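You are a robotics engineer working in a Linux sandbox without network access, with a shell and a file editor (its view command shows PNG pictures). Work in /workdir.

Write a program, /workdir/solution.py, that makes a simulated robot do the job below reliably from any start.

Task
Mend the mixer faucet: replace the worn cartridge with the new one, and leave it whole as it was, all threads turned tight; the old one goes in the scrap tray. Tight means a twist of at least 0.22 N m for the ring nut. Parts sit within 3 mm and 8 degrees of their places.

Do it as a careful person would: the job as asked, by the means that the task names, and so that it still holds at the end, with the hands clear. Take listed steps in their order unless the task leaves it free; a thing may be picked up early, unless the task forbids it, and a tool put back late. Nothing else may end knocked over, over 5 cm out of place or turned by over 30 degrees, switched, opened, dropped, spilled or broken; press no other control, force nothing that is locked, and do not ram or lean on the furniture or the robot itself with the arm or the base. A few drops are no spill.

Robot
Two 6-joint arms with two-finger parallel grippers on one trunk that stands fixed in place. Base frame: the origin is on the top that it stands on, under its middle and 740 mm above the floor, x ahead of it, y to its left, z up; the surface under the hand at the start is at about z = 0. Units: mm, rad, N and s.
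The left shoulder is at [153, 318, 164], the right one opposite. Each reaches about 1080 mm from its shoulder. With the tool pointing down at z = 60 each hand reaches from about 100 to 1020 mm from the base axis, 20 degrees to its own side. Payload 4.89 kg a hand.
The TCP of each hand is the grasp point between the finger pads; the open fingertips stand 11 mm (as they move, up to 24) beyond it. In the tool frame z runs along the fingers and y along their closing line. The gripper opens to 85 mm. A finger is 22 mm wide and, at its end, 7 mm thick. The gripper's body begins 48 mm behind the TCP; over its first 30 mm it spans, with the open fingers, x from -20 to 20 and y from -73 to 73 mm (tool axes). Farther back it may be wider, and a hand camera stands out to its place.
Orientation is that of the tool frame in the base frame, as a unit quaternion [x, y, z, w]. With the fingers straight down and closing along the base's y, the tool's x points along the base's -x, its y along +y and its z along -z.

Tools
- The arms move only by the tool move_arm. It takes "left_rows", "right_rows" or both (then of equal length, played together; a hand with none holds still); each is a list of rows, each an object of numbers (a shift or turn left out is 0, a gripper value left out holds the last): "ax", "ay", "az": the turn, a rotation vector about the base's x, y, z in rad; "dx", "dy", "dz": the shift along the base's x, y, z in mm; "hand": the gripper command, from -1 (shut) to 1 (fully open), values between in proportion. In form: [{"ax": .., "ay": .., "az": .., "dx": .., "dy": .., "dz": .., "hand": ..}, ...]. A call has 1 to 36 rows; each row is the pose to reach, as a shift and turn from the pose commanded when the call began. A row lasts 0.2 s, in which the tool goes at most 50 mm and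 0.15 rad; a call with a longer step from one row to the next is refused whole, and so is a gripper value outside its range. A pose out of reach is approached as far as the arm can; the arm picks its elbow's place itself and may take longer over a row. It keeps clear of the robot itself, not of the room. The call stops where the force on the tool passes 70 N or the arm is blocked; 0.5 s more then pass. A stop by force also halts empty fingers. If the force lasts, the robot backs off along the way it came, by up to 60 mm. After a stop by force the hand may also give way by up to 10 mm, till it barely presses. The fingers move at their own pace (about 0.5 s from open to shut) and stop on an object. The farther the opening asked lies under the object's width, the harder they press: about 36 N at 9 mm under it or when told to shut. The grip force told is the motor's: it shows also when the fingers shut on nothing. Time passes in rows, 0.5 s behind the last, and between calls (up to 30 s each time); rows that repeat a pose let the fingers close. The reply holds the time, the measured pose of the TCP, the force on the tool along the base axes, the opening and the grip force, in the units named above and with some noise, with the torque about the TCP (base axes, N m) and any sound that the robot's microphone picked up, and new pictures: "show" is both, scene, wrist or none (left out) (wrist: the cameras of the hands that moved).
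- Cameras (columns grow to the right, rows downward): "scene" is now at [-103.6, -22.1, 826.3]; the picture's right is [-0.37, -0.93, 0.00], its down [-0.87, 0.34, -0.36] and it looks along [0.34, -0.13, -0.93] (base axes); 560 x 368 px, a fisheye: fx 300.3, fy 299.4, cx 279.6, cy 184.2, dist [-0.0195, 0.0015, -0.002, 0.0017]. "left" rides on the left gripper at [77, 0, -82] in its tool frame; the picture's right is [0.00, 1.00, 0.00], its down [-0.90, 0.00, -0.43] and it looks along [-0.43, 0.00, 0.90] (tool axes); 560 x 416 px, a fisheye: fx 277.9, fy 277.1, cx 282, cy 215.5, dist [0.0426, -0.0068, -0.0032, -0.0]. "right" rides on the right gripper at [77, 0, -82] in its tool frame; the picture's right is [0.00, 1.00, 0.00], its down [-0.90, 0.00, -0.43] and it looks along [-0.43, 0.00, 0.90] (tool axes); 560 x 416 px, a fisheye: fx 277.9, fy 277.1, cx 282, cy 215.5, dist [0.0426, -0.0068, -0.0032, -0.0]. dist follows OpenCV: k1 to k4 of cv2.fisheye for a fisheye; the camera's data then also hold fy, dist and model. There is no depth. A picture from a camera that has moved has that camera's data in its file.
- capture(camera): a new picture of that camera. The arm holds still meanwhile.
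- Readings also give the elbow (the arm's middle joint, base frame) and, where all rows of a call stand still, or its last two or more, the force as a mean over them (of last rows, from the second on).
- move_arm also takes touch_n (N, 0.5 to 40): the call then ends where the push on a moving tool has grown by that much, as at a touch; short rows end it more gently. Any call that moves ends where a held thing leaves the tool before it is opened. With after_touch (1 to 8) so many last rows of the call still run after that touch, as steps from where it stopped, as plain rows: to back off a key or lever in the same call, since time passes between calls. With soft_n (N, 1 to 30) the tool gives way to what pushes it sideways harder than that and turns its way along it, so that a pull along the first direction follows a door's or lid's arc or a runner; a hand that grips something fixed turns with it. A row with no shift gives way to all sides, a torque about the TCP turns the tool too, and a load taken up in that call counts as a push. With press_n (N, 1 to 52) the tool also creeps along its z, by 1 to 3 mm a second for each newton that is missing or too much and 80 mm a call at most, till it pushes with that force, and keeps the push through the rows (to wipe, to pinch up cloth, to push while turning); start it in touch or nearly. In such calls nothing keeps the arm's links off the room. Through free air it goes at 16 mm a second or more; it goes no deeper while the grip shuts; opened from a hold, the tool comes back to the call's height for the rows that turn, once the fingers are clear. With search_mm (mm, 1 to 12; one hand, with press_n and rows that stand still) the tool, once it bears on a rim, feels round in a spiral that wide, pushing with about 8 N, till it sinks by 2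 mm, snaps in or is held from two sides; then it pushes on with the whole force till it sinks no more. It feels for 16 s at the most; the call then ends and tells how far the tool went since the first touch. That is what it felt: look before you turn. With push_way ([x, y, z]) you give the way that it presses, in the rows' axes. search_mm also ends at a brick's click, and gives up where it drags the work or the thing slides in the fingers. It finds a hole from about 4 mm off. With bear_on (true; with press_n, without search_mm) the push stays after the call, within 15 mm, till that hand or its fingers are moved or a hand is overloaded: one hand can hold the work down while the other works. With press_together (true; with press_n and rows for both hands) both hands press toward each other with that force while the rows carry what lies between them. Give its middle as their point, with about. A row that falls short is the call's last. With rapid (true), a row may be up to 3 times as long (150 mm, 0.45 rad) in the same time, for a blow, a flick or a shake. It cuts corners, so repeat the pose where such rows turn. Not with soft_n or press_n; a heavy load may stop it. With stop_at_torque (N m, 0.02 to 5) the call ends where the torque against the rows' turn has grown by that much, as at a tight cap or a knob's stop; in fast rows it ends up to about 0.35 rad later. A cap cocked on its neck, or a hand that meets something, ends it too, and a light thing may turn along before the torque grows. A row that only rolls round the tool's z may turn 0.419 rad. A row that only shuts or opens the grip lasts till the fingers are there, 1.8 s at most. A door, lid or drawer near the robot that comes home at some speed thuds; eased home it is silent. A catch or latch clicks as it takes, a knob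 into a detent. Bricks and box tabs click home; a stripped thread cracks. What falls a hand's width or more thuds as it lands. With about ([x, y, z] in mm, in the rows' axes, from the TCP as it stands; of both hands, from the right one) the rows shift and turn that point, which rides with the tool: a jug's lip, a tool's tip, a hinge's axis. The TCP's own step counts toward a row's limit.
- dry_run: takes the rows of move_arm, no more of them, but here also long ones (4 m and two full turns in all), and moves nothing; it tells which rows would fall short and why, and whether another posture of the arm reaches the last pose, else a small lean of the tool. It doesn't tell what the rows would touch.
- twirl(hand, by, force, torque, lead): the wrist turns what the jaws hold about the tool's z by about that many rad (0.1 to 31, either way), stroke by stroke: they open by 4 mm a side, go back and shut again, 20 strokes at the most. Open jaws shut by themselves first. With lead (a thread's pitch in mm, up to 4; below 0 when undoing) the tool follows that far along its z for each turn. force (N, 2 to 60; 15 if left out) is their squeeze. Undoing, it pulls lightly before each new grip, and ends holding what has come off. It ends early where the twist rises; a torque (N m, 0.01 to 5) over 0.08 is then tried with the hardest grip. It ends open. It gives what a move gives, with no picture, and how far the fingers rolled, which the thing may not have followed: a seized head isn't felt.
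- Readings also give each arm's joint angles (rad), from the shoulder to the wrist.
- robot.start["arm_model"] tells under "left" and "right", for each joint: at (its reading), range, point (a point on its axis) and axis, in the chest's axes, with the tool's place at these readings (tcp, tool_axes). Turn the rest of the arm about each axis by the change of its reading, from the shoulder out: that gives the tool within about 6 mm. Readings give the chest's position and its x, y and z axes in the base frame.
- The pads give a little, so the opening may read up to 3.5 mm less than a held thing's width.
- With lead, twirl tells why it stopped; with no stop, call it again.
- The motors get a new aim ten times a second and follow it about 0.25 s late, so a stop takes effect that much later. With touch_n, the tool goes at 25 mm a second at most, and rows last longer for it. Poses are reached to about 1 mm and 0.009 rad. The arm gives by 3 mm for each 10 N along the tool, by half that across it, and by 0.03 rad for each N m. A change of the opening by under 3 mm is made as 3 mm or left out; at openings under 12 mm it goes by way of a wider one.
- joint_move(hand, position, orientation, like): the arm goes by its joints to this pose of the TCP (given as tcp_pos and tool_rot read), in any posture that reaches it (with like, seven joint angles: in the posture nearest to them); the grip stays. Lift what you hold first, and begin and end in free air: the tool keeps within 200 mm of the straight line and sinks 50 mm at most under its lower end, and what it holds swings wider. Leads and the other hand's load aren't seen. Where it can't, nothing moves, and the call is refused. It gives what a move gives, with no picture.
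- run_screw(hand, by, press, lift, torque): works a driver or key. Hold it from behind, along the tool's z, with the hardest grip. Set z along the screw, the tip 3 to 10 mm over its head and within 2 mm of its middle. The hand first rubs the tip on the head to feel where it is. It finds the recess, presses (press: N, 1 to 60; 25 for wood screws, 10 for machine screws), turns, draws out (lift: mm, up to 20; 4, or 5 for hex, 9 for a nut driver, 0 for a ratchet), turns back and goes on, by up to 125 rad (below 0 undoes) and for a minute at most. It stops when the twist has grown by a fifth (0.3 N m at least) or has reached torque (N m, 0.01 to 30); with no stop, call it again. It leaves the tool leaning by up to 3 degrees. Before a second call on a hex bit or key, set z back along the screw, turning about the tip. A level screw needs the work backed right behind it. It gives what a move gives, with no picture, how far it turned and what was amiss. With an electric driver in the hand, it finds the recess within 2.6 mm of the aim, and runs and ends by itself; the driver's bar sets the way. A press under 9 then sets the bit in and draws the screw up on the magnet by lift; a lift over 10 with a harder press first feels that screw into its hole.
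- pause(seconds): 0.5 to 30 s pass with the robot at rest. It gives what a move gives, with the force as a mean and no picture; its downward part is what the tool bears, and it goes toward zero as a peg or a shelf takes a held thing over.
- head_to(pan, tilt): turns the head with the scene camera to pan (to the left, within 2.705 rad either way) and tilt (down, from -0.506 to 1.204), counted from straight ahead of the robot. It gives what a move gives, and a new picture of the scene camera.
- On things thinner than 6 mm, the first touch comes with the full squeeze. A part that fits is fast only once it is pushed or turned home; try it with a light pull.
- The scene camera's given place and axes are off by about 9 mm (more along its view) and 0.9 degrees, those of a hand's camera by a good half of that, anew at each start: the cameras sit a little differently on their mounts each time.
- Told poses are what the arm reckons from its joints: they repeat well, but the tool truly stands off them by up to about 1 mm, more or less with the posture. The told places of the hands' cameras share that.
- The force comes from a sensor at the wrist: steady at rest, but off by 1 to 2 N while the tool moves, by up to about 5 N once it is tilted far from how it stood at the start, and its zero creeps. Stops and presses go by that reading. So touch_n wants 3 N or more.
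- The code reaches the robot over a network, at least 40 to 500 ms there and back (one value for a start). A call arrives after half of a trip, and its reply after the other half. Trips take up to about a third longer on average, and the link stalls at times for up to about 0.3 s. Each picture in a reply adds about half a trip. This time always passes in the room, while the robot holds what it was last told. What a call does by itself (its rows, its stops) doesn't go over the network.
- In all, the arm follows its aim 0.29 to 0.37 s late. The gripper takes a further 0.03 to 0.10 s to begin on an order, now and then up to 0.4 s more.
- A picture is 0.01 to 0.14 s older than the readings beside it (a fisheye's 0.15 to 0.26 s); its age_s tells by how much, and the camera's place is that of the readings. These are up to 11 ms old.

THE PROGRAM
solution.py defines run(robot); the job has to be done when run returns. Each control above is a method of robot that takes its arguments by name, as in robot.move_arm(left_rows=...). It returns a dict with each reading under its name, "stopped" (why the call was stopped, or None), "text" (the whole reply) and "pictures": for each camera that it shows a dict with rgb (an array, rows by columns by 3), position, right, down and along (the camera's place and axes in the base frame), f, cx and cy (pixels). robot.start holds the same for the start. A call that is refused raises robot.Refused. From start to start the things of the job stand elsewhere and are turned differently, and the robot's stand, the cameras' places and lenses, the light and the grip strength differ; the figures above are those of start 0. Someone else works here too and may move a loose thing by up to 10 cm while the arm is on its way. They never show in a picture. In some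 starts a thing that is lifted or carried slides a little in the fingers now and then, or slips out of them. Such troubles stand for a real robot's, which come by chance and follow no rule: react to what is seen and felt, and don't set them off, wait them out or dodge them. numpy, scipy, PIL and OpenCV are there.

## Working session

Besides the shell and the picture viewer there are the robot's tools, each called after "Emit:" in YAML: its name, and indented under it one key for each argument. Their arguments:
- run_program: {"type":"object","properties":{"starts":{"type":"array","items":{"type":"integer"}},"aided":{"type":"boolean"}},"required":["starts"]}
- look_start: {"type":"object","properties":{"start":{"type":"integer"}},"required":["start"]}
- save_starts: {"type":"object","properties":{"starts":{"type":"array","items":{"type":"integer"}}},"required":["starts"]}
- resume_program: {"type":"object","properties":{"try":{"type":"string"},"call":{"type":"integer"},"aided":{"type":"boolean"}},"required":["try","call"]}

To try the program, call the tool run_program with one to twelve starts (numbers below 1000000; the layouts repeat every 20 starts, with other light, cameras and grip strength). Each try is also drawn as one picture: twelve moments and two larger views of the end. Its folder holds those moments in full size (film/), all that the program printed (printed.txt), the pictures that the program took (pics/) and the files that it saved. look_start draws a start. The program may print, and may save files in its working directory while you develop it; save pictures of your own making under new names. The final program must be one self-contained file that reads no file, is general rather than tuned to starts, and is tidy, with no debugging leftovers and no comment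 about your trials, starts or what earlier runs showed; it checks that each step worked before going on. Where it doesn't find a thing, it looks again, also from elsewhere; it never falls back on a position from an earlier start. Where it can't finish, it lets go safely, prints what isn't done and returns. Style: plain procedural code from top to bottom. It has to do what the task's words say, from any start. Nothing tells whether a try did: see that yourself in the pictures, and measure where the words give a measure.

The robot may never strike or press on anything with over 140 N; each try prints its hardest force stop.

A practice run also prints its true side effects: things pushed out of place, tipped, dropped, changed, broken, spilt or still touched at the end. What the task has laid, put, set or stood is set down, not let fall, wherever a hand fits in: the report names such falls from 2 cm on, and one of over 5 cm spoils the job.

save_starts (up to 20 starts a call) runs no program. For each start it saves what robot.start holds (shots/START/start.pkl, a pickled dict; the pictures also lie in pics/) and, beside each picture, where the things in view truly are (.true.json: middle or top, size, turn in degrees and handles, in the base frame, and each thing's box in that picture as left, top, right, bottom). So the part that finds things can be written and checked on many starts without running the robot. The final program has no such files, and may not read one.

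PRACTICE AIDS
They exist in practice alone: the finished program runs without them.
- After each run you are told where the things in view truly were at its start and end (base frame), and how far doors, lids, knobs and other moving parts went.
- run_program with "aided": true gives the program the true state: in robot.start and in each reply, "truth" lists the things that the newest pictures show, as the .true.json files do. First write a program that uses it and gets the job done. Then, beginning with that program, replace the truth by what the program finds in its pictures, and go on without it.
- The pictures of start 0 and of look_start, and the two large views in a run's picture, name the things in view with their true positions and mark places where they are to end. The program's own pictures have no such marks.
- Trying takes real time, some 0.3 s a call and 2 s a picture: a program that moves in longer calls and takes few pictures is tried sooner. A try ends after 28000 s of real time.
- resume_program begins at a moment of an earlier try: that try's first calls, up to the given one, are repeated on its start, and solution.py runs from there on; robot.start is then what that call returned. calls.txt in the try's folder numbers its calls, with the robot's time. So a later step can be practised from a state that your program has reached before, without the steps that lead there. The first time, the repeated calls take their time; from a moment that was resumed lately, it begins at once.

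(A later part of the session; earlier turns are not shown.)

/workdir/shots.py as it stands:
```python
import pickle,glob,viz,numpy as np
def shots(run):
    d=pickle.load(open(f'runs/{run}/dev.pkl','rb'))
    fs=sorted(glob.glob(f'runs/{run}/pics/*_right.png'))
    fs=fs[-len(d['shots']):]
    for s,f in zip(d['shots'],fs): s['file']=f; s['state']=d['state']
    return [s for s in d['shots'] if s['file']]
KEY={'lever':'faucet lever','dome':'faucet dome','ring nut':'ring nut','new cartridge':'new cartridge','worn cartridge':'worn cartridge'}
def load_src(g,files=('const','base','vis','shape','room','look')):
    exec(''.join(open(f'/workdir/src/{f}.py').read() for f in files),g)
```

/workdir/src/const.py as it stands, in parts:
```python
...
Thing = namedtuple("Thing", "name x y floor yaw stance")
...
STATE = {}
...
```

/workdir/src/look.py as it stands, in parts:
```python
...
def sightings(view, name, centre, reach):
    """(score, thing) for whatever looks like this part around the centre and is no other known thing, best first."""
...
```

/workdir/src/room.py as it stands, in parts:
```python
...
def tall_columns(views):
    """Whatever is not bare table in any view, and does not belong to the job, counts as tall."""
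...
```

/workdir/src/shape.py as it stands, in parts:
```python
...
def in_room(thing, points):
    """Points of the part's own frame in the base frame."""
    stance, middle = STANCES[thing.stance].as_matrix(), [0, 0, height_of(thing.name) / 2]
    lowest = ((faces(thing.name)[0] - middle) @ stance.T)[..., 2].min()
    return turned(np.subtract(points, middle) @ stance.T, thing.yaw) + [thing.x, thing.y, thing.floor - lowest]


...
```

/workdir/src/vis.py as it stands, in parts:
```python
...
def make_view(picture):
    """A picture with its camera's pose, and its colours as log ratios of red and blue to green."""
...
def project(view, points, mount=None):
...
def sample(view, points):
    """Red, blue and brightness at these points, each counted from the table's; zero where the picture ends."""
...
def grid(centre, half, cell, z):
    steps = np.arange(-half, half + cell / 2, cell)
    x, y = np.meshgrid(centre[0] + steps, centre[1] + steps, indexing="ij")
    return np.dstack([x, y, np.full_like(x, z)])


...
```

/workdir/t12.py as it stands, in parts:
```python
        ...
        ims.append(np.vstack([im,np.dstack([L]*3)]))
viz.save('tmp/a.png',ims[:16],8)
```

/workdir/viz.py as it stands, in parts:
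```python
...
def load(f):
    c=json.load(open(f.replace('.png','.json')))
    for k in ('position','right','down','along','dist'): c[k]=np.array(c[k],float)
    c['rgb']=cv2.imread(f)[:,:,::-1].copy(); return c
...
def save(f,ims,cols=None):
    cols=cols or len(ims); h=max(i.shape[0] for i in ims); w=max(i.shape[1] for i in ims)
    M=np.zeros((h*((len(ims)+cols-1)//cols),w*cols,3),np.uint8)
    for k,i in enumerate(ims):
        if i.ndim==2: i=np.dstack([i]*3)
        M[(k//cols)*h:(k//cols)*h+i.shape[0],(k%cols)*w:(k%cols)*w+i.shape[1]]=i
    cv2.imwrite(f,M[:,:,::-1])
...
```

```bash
        if min(clearance(pose, spread(grip.width), columns, WRIST_BALLS) for pose in poses) > 15:
            if reachable(*route(poses[0]), poses[1]):
                return carried(grip, place, 0.0, wrist_middle(place))
    raise Mishap("there is no room to stand the %s up" % grip.thing.name)


def stand_up():
    """Stands a fallen round part on its foot, a quarter turn at a time, each by tilting the hand that holds it."""
    grip = tipping_site(STATE["grip"])
    set_down(grip)
    thing, yaw, width = grip.thing, grip.yaw, grip.width
    top_toward_camera = thing.stance == "inverted" or math.cos(yaw - thing.yaw) > 0
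    first, last = TIPPING_TILTS if top_toward_camera else TIPPING_TILTS[::-1]
    x, y, height = in_room(thing, [0, 0, grip.hold])
    for next_height in [width / 2] * (thing.stance == "inverted") + [16]:
        STATE["grip"] = None
        ease()
        set_fingers(width + 10)
        swing([x, y, height + 5], yaw, width, first)
        if not (descend(pose_around([x, y, height], yaw, first, width)[2]) and squeeze(width)):
            raise Mishap("the fingers missed the " + thing.name)
        if not swing([x, y, 45], yaw, width, last):
            raise Mishap("the %s slipped out of the fingers" % thing.name)
        touch_down(pose_around([x, y, next_height], yaw, last, width)[2])
        height = next_height
    leave(thing.name)


def turn_lever_over():
    """The left hand takes the fallen lever by its handle and rolls it upright; the right one takes it back."""
    grip = STATE["grip"]
    heading = math.atan2(*(HANDOVER[:2] - arm_base("left"))[::-1])
    grip = carried(grip, HANDOVER, HANDOVER[2], hand_yaws(HANDOVER, heading + grip.yaw - grip.thing.yaw, 2 * math.pi)[0])
    travel(hand_pose(grip))
    handle = in_room(grip.thing, [-78, 0, 19.5])
    level = Rotation.from_euler("z", heading)
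    side = 1 if grip.thing.stance == "right side" else -1
    jaws = Rotation.from_euler("x", side * math.pi / 2) * orientation(0, -math.pi / 2)
    fallen, camera_down, upright = level * STANCES[grip.thing.stance] * jaws, orientation(heading, -math.pi / 2), level * jaws
    back = np.array([0, 0, finger_reach(7) - 10])
    try:
        for place in (*LEFT_PARKING[::-1], LEFT_WAITING):
            move_left(place, opening=50)
        move_left(handle - camera_down.apply(back + [0, 0, 70]), camera_down)
        move_left(handle - fallen.apply(back + [0, 0, 70]), fallen)
        move_left(handle - fallen.apply(back), fallen)
        command("move_arm", left_rows=[row(opening=0)])
        note("left holds", reading("opening", "left"))
        if not holds(7, "left"):
            raise Mishap("the left hand missed the lever")
        STATE["grip"] = None
        set_fingers(80)
        rise(here()[2] + 65)
        for rotation in (camera_down, upright):
            move_left(handle - rotation.apply(back), rotation)
        x, y, floor = handle - level.apply([-78, 0, 19.5])
        grip = Grip(Thing("lever", x, y, floor, heading, "upright"), grip.yaw, 0, FITS["lever"].hold, FITS["lever"].width)
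        move(at_height(hand_pose(grip), here()[2]))
        if not (descend(hand_pose(grip)[2]) and squeeze(grip.width)):
            raise Mishap("the right hand missed the lever")
        STATE["grip"] = grip
    finally:
        command("move_arm", left_rows=[row(opening=50)])
        rotation = Rotation.from_quat(reading("tool_rot", "left"))
        move_left(reading("tcp_pos", "left") - rotation.apply([0, 0, 70]), rotation)
        move_left(reading("tcp_pos", "left"), camera_down)
        move_left(LEFT_WAITING)
        park_left_hand()


def fetch(name):
    """Takes a loose part in the grip that suits the faucet; a fallen or hemmed-in part is first stood in the open."""
    for _ in range(4):
        grip = pick_up(name)
        if suits_faucet(grip):
            return grip
        if grip.thing.stance == "upright":
            put_away()
        elif name == "lever":
            turn_lever_over()
            put_away()
        else:
            stand_up()
    raise Mishap("the %s would not stand" % name)


# ---------------------------------------------------------------- parts on the faucet

def seated_grip(name, turn=0.0, period=math.pi, above=0.0):
    """The grip on a part that sits on the faucet, or so much above its seat; the hand is turned against the part."""
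    (x, y, heading), fit = STATE["faucet"], FITS[name]
    yaw = hand_yaws((x, y), heading + turn, period)[0]
    return Grip(Thing(name, x, y, fit.seat + above, yaw - turn, "upright"), yaw, 0, fit.hold, fit.width)


def feel_top(name, force=0.0):
    """Bears on the part's top with the fingertips and tells how much higher it is than when seated."""
    fit = FITS[name]
    pose = at_height(hand_pose(seated_grip(name)), fit.seat + height_of(name) + finger_reach(fit.probe))
    travel(at_height(pose, CARRY_Z - 10), opening=fit.probe)
    descend(pose[2] - 8, touch=4)
    if here()[2] > pose[2] - 6:
        push(max(force, 6))
    above = here()[2] - pose[2]
    note("top", name, above)
    ease()
    rise(CARRY_Z)
    return above


def take_hold(grip):
    """Grips a part on the faucet from above; False if it is not there."""
    pose = hand_pose(grip)
    travel(at_height(pose, CARRY_Z - 20), opening=spread(grip.width))
    return descend(pose[2]) and squeeze(grip.width)


def regrip_nut(yaw):
    """Opens, turns the hand to this yaw and grips the ring nut again."""
    width = FITS["ring nut"].width
    set_fingers(width + 14)
    roll(yaw - here()[3], step=0.4)
    move([*STATE["faucet"][:2], *here()[2:4], 0])
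    if not squeeze(width):
        raise Mishap("the fingers missed the ring nut")


def feel_axis():
    """The jaws draw the hand onto the tight ring nut, which tells the faucet's axis along their line."""
    for turn in (math.pi / 2, 0):
        regrip_nut(wrist_middle(here()) - STROKE / 2 + turn)
        line = np.array([-math.sin(here()[3]), math.cos(here()[3])])
        STATE["faucet"][:2] += line * np.clip(line @ (here()[:2] - STATE["faucet"][:2]), -3, 3)
        note("axis", STATE["faucet"])


def unscrew():
    """Turns the ring nut stroke by stroke till a light pull lifts it."""
    for _ in range(8):
        regrip_nut(wrist_middle(here()) - STROKE / 2)
        roll(STROKE, THREAD_PITCH * STROKE / (2 * math.pi), step=0.25)
        height = here()[2]
        nudge((0, 0, 3.5))
        if here()[2] > height + 1.5:
            return
        nudge((0, 0, -3.5))
    raise Mishap("the ring nut does not come free")


def screw_tight():
    """Turns the ring nut down till the twist rises, then on in small steps till it is tight."""
    move(at_height(here(), hand_pose(seated_grip("ring nut", above=4.5))[2]))
    for _ in range(8):
        regrip_nut(wrist_middle(here()) + STROKE / 2)
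        if not roll(-STROKE, press_n=4, stop_at_torque=0.12):
            for _ in range(16):
                roll(-0.02)
                if reading("torque")[2] > TIGHT_TORQUE:
                    note("tight", reading("torque")[2])
                    return let_go()
        ease()
    raise Mishap("the ring nut does not get tight")


def lower_on(grip):
    """Puts the held part on the faucet and lets go of it there."""
    name = grip.thing.name
    fit, period = FITS[name], {"lever": 2 * math.pi, "new cartridge": math.pi}.get(name, math.pi / 12)
    pose = hand_pose(seated_grip(name, grip.yaw - grip.thing.yaw, period))
    travel(at_height(pose, pose[2] + fit.entry - fit.seat + 12))
    if not holds(grip.width):
        raise Mishap("the %s slipped out of the fingers" % name)
    descend(pose[2] - 2, touch=4)
    note("touch", name, here()[2] - pose[2])
    if here()[2] > pose[2] + fit.caught:
        press(max(fit.guide, 8), search_mm=4)
        note("search", name, here()[2] - pose[2])
    press(fit.guide, soft_n=2)
    note("press", name, here()[2] - pose[2])
    if here()[2] > pose[2] + fit.caught + 3 or not holds(grip.width):
        raise Mishap("the %s does not go on" % name)
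    let_go()


# ---------------------------------------------------------------- the steps of the job

def take_off(name):
    """Takes a part off the faucet and puts it away; one that is no longer there is looked for."""
    if name in STATE["loose"]:
        return locate(name)
    untouched = name in STATE["untouched"]
    STATE["untouched"].discard(name)
    above = 0.0 if untouched else feel_top(name)
    grip = seated_grip(name, period=2 * math.pi if name == "lever" else math.pi, above=max(above, 0.0))
    if above < -5 or not take_hold(grip):
        free_hand()
        return locate(name)
    if name == "ring nut":
        if untouched:
            feel_axis()
        unscrew()
    STATE["grip"] = grip = grip._replace(yaw=here()[3] if name == "ring nut" else grip.yaw)
    if not (move(at_height(here(), here()[2] + 25), step=3.0) and move(at_height(here(), CARRY_Z), step=20.0)
            and holds(grip.width)):
        raise Mishap("the %s slipped out of the fingers" % name)
    put_away()


def scrap(name):
    """Sees to it that the worn cartridge is in the tray."""
    if name in STATE["loose"]:
        locate_tray()
    take_off(name)
    if STATE["loose"][name].floor != TRAY_FLOOR:
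        pick_up(name)
        put_away()
    if STATE["loose"][name].floor != TRAY_FLOOR:
        raise Mishap("the %s is not in the tray" % name)


def put_on(name):
    """Fits a loose part, makes it fast and feels whether it sits at its height."""
    if name not in STATE["loose"]:
        take_off(name)
    lower_on(fetch(name))
    if name == "ring nut":
        screw_tight()
    if abs(feel_top(name, FITS[name].home)) > 2:
        raise Mishap("the %s is not seated" % name)


def free_hand():
    """Sets down what the hand still holds, and lifts it clear."""
    grip = STATE["grip"]
    if grip and holds(grip.width):
        ease()
        rise(HOVER_Z)
        put_away()
    else:
        let_go()
    rise(CARRY_Z)


def attempt(step, *arguments):
    """Does a step, and after a mishap again from the state that it left."""
    for tries_left in range(4, -1, -1):
        try:
            if tries_left < 4:
                free_hand()
            return step(*arguments)
        except Mishap as mishap:
            note("MISHAP", mishap)
            if not tries_left:
                raise
            print("Trying again:", mishap)


def run(robot):
    STATE.update(robot=robot, reply=robot.start, mount=np.zeros(6), tall=np.array([[0, 0, TALL]]), taken=[], loose={},
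                 grip=None, untouched={"lever", "dome", "ring nut", "worn cartridge"})
    steps = [("move the left hand aside", park_left_hand), ("find the things", survey)]
    steps += [("take off the " + name, take_off, name) for name in ("lever", "dome", "ring nut")]
    steps += [("scrap the worn cartridge", scrap, "worn cartridge")]
    steps += [("fit the " + name, put_on, name) for name in ("new cartridge", "ring nut", "dome", "lever")]
    steps += [("check the tray", scrap, "worn cartridge")]
    try:
        while steps:
            attempt(*steps[0][1:])
            note("DONE", steps[0][0])
            steps.pop(0)
        print("The faucet is mended.")
    except Mishap as mishap:
        print("Stopped, as %s. Not done: %s." % (mishap, ", ".join(step[0] for step in steps)))
    try:
        attempt(free_hand)
        rise(LOOKOUT_Z)
    except Mishap as mishap:
        print("The hand is not clear, as %s." % mishap)
E
sed -i 's#src/vis.py src/room.py src/main.py#src/vis.py src/shape.py src/room.py src/look.py src/main.py#' build.sh
python3 - <<'E'
s=open('src/dev.py').read()
s=s[:s.index('def true_pose')].rstrip()+'\n'
s=s.replace('len(names) < 4 and frame.f_code.co_name != "run"','len(names) < 4 and frame.f_code.co_name not in ("run", "attempt")')
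s=s.replace('''        line += " " + "; ".join(''','''        line += " TRUTH " + "; ".join(''')
s=s.replace('''"opening": float(reading("opening"))})''','''"opening": float(reading("opening")), "loose": {k: tuple(v) for k, v in STATE["loose"].items()},
                              "tray": STATE.get("tray")})''')
s=s.replace('if k not in ("robot", "reply")','if k not in ("robot", "reply", "loose", "grip")')
s=s.replace('''        line += " t=%.1f''','''        if "left_rows" in arguments:
            extra.append("LEFT %s op%s F%s" % (reply["left_tcp_pos"], reply["left_opening"], reply["left_contact_force"]))
        line += " t=%.1f''')
open('src/dev.py','w').write(s)
E
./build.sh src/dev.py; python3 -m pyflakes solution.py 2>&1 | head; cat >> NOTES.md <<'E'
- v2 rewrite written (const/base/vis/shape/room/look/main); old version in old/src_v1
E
```

```text
1275 solution.py
python3.13: No module named pyflakes
```

```bash
cd /workdir && wc -l src/*.py && sed -i "s/files=('const','base','vis','shape')/files=('const','base','vis','shape','room','look')/" shots.py && cat > t14.py <<'E'
from shots import *
import sys,time
load_src(globals())
def note(*a): pass
for run in sorted(glob.glob('runs/'+sys.argv[1])):
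    S=shots(run[5:]); st=dict(S[0]['state'])
    if 'faucet' not in st: continue
    STATE.update(st); STATE['table colour']=st.get('table colour',st.get('table_colour')); STATE['loose']={}
    views=[make_view(viz.load(s['file'])) for s in S[:6]]
    STATE['tall']=tall_columns(views)
    out=[]
    for sh,v in list(zip(S,views))[:3]:
        t=sh['truth'].get('new cartridge'); t0=time.time()
        f=sightings(v,'new cartridge',(380,-50),480)
        out.append(' '.join('%.2f%s@%.0f'%(s,th.stance[0],math.dist(th[1:3],t['centre'][:2]) if t else -1) for s,th in f[:2]) or ('none' if t else 'n/a'))
    print(run[-7:],'start:',' | '.join(out))
    if run[5:8]!='016': continue
    STATE['loose']={'lever':Thing('lever',2000,0,0,0,'upright')}
    for name in KEY:
        out=[]
        for sh in S[-3:]:
            t=sh['truth'].get(KEY[name]); v=make_view(viz.load(sh['file']))
            f=sightings(v,name,(380,-50),480)
            out.append(' '.join('%.2f%s@%.0f'%(s,th.stance[0],math.dist(in_room(th,[-37.5*(name=='lever'),0,12])[:2],t['centre'][:2]) if t else -1) for s,th in f[:2]) or ('none' if t else 'n/a'))
        T=[sh['truth'][KEY[name]] for sh in S[-3:] if KEY[name] in sh['truth']]
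        print('    ',name[:4],T and (T[0]['centre'],T[0]['tilt']),' | '.join(out))
E
export OMP_NUM_THREADS=1; (python3 t14.py '015_*' > tmp/o1.txt 2>&1 & python3 t14.py '016_*' > tmp/o2.txt 2>&1; wait); cat tmp/o1.txt tmp/o2.txt
```

```text
  202 src/base.py
   92 src/const.py
   55 src/dev.py
  113 src/look.py
  432 src/main.py
   78 src/room.py
  115 src/shape.py
  188 src/vis.py
   34 src/x_drop.py
 1309 total
_start1 start: none | 0.78u@1 | 0.79u@1
start10 start: 0.72u@1 | 0.70u@0 | 0.79u@1
start11 start: 0.40u@2 | 0.69u@1 | 0.81u@2
start12 start: none | 0.75u@0 | 0.74u@0
start14 start: none | 0.74u@1 | 0.76u@1
_start2 start: none | 0.75u@1 | 0.80u@1
_start3 start: none | 0.65u@0 | 0.82u@2
_start6 start: none | 0.65u@1 | 0.76u@1
_start7 start: none | 0.75u@0 | 0.77u@1
_start8 start: none | 0.71u@2 | 0.79u@2
_start9 start: 0.73u@0 | 0.73u@2 | 0.75u@2
<string>:566: RuntimeWarning: overflow encountered in multiply
start20 start: none | 0.77u@2 | 0.75u@2
     leve ([427.0, 226.0, 17.0], 90) 0.69r@3 0.55i@201 | 0.64r@3 0.64i@794 | 0.73r@3 0.48i@166
     dome ([468.0, 96.0, 19.0], 0) 0.87u@3 0.61l@91 | 0.87u@5 0.65l@681 | 0.85u@4 0.53u@115
     ring ([440.0, -19.0, 8.0], 0) 0.76u@2 0.35l@123 | 0.73u@1 0.38u@322 | 0.73u@3
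     new  ([360.0, 208.0, 21.0], 85) 0.74l@23 | 0.74l@22 | 0.79l@23
     worn ([527.0, 45.0, 17.0], 90) 0.89l@24 0.62l@293 | 0.61l@248 0.61l@90 | 0.59l@70 0.59l@367
start24 start: 0.55u@1 | 0.75u@1 | 0.73u@2
     leve ([332.0, 130.0, 156.0], 3) 0.66i@455 | none | none
     dome ([370.0, 130.0, 124.0], 0) 0.70l@488 | none | none
     ring [] 0.45l@-1 0.35l@-1 | n/a | n/a
     new  ([275.0, 72.0, 21.0], 85) 0.76l@24 | 0.83l@25 | 0.78l@25
     worn [] 0.62l@-1 0.53l@-1 | 0.54l@-1 0.44l@-1 | 0.52l@-1 0.48l@-1
start25 start: 0.72u@2 | 0.79u@1 0.35l@483 | 0.84u@1
     leve ([227.0, 164.0, 13.0], 0) 0.91u@2 0.56l@410 | 0.91u@2 0.32i@283 | 0.88u@2
     dome ([370.0, 30.0, 124.0], 0) 0.79l@211 0.44u@484 | 0.75l@212 0.33u@471 | 0.75l@192
     ring [] 0.32l@-1 | 0.33l@-1 | 0.57l@-1
     new  ([163.0, -90.0, 21.0], 85) 0.83l@25 | 0.85l@26 | none
     worn ([370.0, 30.0, 126.0], 0) 0.71l@-1 0.58l@-1 | 0.72l@205 | 0.66l@-1 0.30l@-1
start29 start: 0.73u@1 | 0.74u@1 | 0.78u@1
     leve ([470.0, -344.0, 13.0], 180) 0.92i@0 0.46i@473 | 0.91i@1 0.68i@488 | 0.90i@2 0.59i@478
     dome ([537.0, -185.0, 19.0], 0) 0.79l@144 0.78u@2 | 0.71l@795 0.71l@147 | 0.72u@143 0.66l@558
     ring ([749.0, -398.0, 8.0], 0) none | none | none
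     new  ([295.0, -81.0, 24.0], 78) 0.77l@27 | 0.75l@25 | 0.76l@24
     worn ([374.0, -225.0, 24.0], 78) 0.78l@25 0.74l@122 | 0.82l@24 0.78l@124 | 0.83l@25 0.77l@128
start30 start: 0.74u@2 | 0.73u@1 | 0.82u@2
     leve ([281.0, -86.0, 13.0], 0) 0.88i@1 0.61i@462 | 0.91u@1 0.64i@457 | 0.91u@1 0.31i@601
     dome ([680.0, -1.0, 19.0], 180) 0.78l@380 0.68l@18 | 0.80l@378 0.65l@785 | 0.77l@382 0.27l@694
     ring ([484.0, 167.0, 8.0], 0) 0.76l@8 0.27l@183 | 0.76l@11 0.36l@559 | 0.73u@0 0.30l@171
     new  ([426.0, 38.0, 17.0], 90) 0.82l@23 | 0.80l@23 | 0.80l@24
     worn ([605.0, -1.0, 17.0], 90) 0.90l@24 0.63l@329 | 0.70l@298 0.59l@305 | 0.71l@299 0.55l@292
start31 start: 0.56u@1 | 0.71u@2 0.33l@460 | 0.83u@0
     leve ([367.0, 263.0, 13.0], 180) 0.91i@2 0.45i@234 | 0.91i@2 0.64i@797 | 0.90i@1 0.57i@791
     dome ([40.0, 75.0, 19.0], 0) 0.67u@344 0.58l@637 | 0.68u@345 0.67l@467 | 0.79l@334 0.69u@2
     ring ([190.0, 232.0, 24.0], 90) 0.76l@6 0.55l@140 | 0.79l@6 0.48l@233 | 0.93l@5
     new  ([162.0, -146.0, 17.0], 90) none | 0.79l@23 0.33l@397 | 0.81l@24
     worn ([625.0, -218.0, 17.0], 90) 0.88l@24 0.62l@552 | 0.77l@554 0.53l@352 | 0.74l@553 0.54l@360
start33 start: none | none | 0.75u@1
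     leve ([313.0, -267.0, 13.0], 180) 0.88i@2 0.56i@360 | 0.90i@1 0.65i@375 | 0.89i@3 0.55i@306
     dome ([208.0, -372.0, 19.0], 0) 0.86u@2 0.80l@185 | 0.80u@2 0.79l@188 | 0.81u@2 0.66l@197
     ring ([371.0, -320.0, 8.0], 0) 0.81u@2 | 0.76u@1 0.52l@798 | 0.74l@15 0.69l@868
     new  ([405.0, -176.0, 17.0], 90) 0.83l@23 | 0.81l@24 | 0.79l@24
     worn ([475.0, -184.0, 17.0], 90) 0.91l@25 0.70l@137 | 0.88l@23 0.72l@138 | 0.89l@24 0.77l@136
start35 start: 0.69u@1 | 0.70u@0 0.30l@416 | 0.80u@3
     leve ([241.0, 32.0, 34.0], 180) 0.64i@58 0.64i@58 | 0.68i@89 0.68i@539 | 0.67i@2 0.67i@2
     dome ([264.0, 86.0, 19.0], 180) 0.65l@248 0.62l@22 | 0.67l@552 0.65l@238 | 0.60i@1 0.55l@62
     ring ([279.0, -159.0, 8.0], 0) 0.83u@1 0.40l@185 | 0.83u@2 0.29l@209 | 0.77u@3
     new  ([421.0, -196.0, 17.0], 90) 0.79l@24 | 0.79l@25 0.30l@499 | 0.71l@25
     worn ([433.0, -78.0, 17.0], 90) 0.61l@168 0.58l@112 | 0.84l@22 0.59l@220 | 0.80l@23 0.56l@262
start36 start: none | 0.71u@0 | 0.82u@1
     leve ([332.0, 80.0, 156.0], 3) 0.59r@493 0.58i@565 | none | none
     dome ([370.0, 80.0, 124.0], 0) 0.66l@483 0.63l@588 | none | none
     ring [] n/a | n/a | n/a
     new  ([214.0, -38.0, 36.0], 0) 0.82u@1 | 0.89u@2 | 0.86u@2
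     worn [] 0.58l@-1 0.49l@-1 | n/a | 0.54l@-1 0.47l@-1
start39 start: none | 0.70u@0 | 0.78u@2
     leve ([394.0, -419.0, 13.0], 0) 0.90i@2 0.63i@696 | none | 0.37i@532
     dome ([419.0, 190.0, 19.0], 0) 0.82u@1 0.73l@565 | none | 0.17l@154
     ring ([636.0, 20.0, 8.0], 180) 0.85i@2 | 0.92i@1 | 0.91i@0 0.19l@254
     new  ([444.0, -66.0, 17.0], 90) 0.76l@23 | none | 0.78l@24
     worn ([270.0, 80.0, 126.0], 0) 0.74l@479 0.70l@82 | n/a | 0.41l@61
```

```bash
cd /workdir && cat > t15.py <<'E'
from shots import *
import sys,time
load_src(globals())
def note(*a): pass
ims=[]
for run in ('016_start20','016_start29','016_start31','016_start33'):
    S=shots(run); st=dict(S[0]['state'])
    STATE.update(st); STATE['table colour']=st.get('table_colour'); STATE['loose']={}
    views=[make_view(viz.load(s['file'])) for s in S[:6]]
    STATE['tall']=tall_columns(views)
    STATE['loose']={'lever':Thing('lever',2000,0,0,0,'upright')}
    for sh in S[-3:-1]:
        c=viz.load(sh['file']); v=make_view(c); im=c['rgb']
        for p in project(v,STATE['tall']*[1,1,0]): cv2.circle(im,tuple(p.astype(int)),0,(255,0,255),-1)
        for s,th in sightings(v,'dome',(380,-50),480):
            p=project(v,np.array([th.x,th.y,20.])).astype(int); cv2.circle(im,tuple(p),14,(255,255,0),1); cv2.putText(im,'%.2f%s'%(s,th.stance[0]),tuple(p+[14,0]),0,0.45,(255,255,0),1)
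        ims.append(im[:330])
viz.save('tmp/a.png',ims[:6],3)
E
python3 t15.py
```

```text
(no output)
```

View /workdir/tmp/a.png

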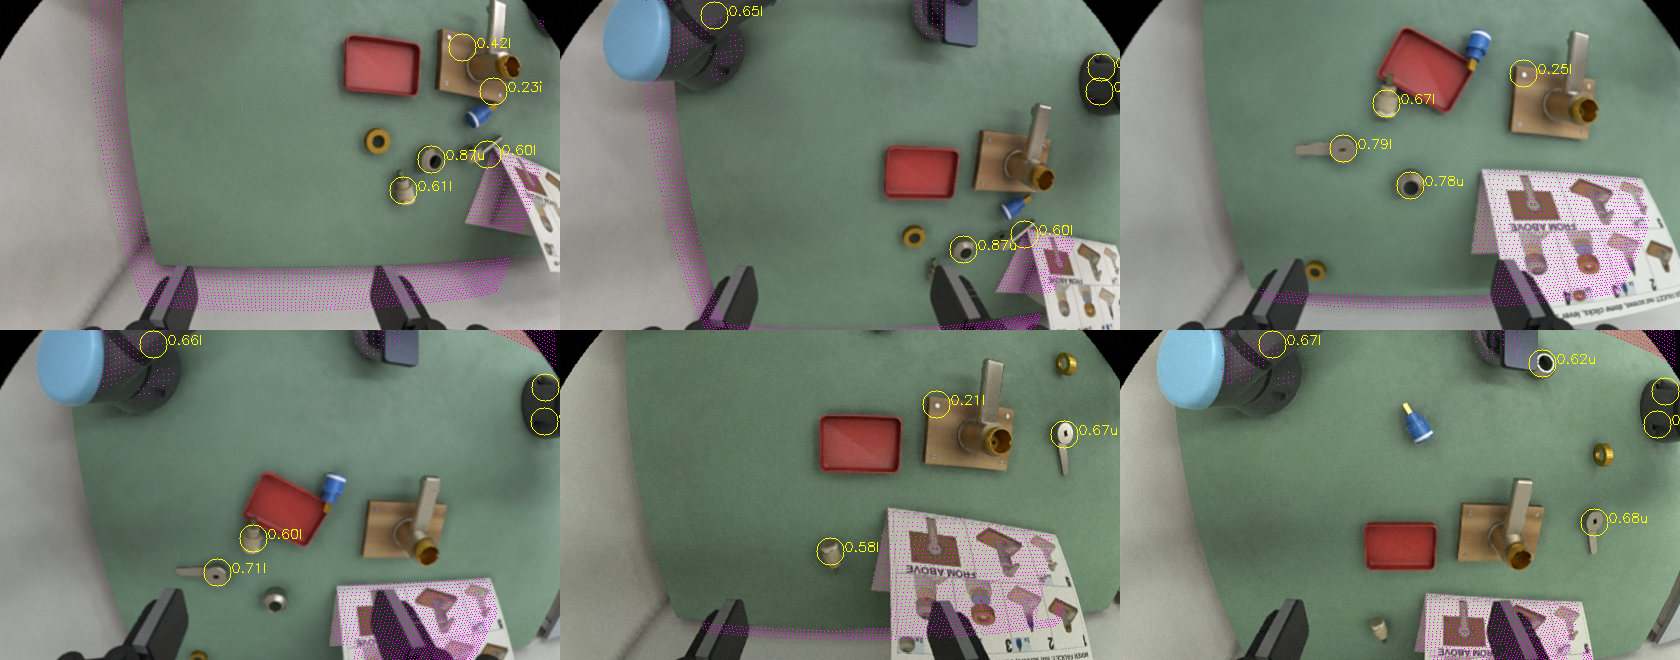

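```bash
cd /workdir && cat > t16.py <<'E'
from shots import *
load_src(globals())
ims=[]
for run in ('016_start20','015_start2','016_start39','016_start33'):
    S=shots(run); st=dict(S[0]['state'])
    STATE.update(st); STATE['table colour']=st.get('table_colour'); STATE['loose']={}
    cs=[viz.load(s['file']) for s in S[:6]]; views=[make_view(c) for c in cs]
    T=tall_columns(views)
    P=grid((150,-100),330,1.5,0); m=project(views[1],P).astype(np.float32); im=cv2.remap(cs[1]['rgb'],m[...,0],m[...,1],cv2.INTER_LINEAR)
    a=im.copy(); b=im.copy()
    for im_,TT in ((a,T),(b,st['unknown'])):
        for p in TT:
            q=((p[:2]-P[0,0,:2])/1.5).astype(int); cv2.circle(im_,(q[1],q[0]),1,(255,0,255),-1)
    ims+=[a,b]
    print(run,[sample(views[1],np.array([[x,y,z]]))[0].round(2).tolist() for x,y,z in ((40,10,100),(20,-50,5),(60,-480,200),(120,-400,10))])
viz.save('tmp/a.png',ims[0::2]+ims[1::2],4)
E
python3 t16.py
```

```text
016_start20 [[0.10999999940395355, 0.3100000023841858, -0.029999999329447746], [0.029999999329447746, -0.0, -0.75], [-0.11999999731779099, 0.3100000023841858, 0.27000001072883606], [0.10000000149011612, 0.09000000357627869, -0.7699999809265137]]
015_start2 [[0.11999999731779099, 0.3100000023841858, -0.019999999552965164], [0.029999999329447746, 0.019999999552965164, -0.6899999976158142], [-0.11999999731779099, 0.3100000023841858, 0.28999999165534973], [0.10999999940395355, 0.09000000357627869, -0.7799999713897705]]
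016_start39 [[0.10999999940395355, 0.3100000023841858, -0.03999999910593033], [0.03999999910593033, 0.03999999910593033, -0.6600000262260437], [-0.11999999731779099, 0.30000001192092896, 0.30000001192092896], [0.10999999940395355, 0.09000000357627869, -0.7699999809265137]]
016_start33 [[0.11999999731779099, 0.3100000023841858, 0.11999999731779099], [0.03999999910593033, 0.05000000074505806, -0.5099999904632568], [-0.12999999523162842, 0.3100000023841858, 0.3400000035762787], [0.10999999940395355, 0.07999999821186066, -0.75]]
```

View /workdir/tmp/a.png

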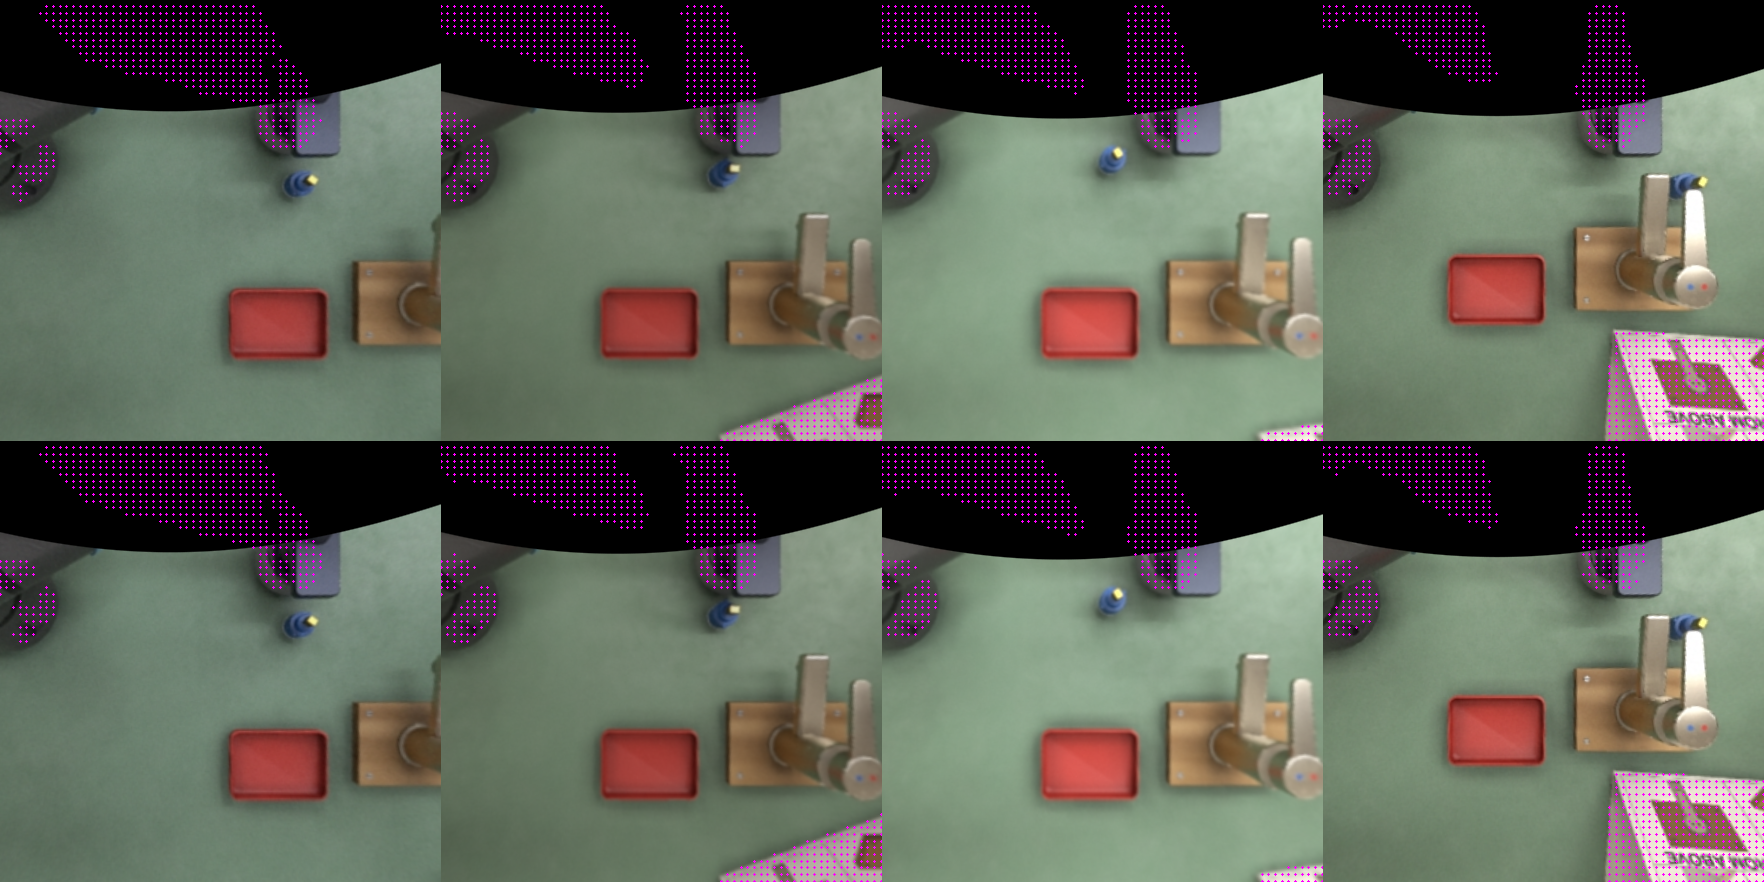

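```bash
cd /workdir && cat > t17.py <<'E'
from shots import *
load_src(globals())
S=shots('015_start2'); st=dict(S[0]['state']); STATE.update(st); STATE['table colour']=st.get('table_colour')
near=[s for s in S if math.dist(s['pose'][:2],(84,-15))<30]
ims=[]
for s in [S[1],S[2],S[3],S[4]]+near[:1]:
    c=viz.load(s['file']); v=make_view(c); im=cv2.resize(c['rgb'],None,fx=2,fy=2,interpolation=cv2.INTER_CUBIC)
    for z,col in ((110,(255,0,255)),(90,(255,255,0))):
        P=np.array([[x,y,z] for x in np.linspace(0,75,6) for y in (-26,26)]+[[75,0,z]],float)
        for p in project(v,P): cv2.circle(im,tuple(np.round(p*2+.5).astype(int)),1,col,-1)
    for a in np.arange(0,6.3,.2): cv2.circle(im,tuple(np.round(project(v,np.array([60*np.cos(a),60*np.sin(a),5]))*2+.5).astype(int)),1,(0,255,255),-1)
    p=(project(v,np.array([50,0,70.]))*2).astype(int); p=np.clip(p,0,[1119,831])
    ims.append(np.pad(im,((200,200),(200,200),(0,0)))[p[1]+20:p[1]+380,p[0]+20:p[0]+380])
viz.save('tmp/a.png',ims)
E
python3 t17.py
```

```text
(no output)
```

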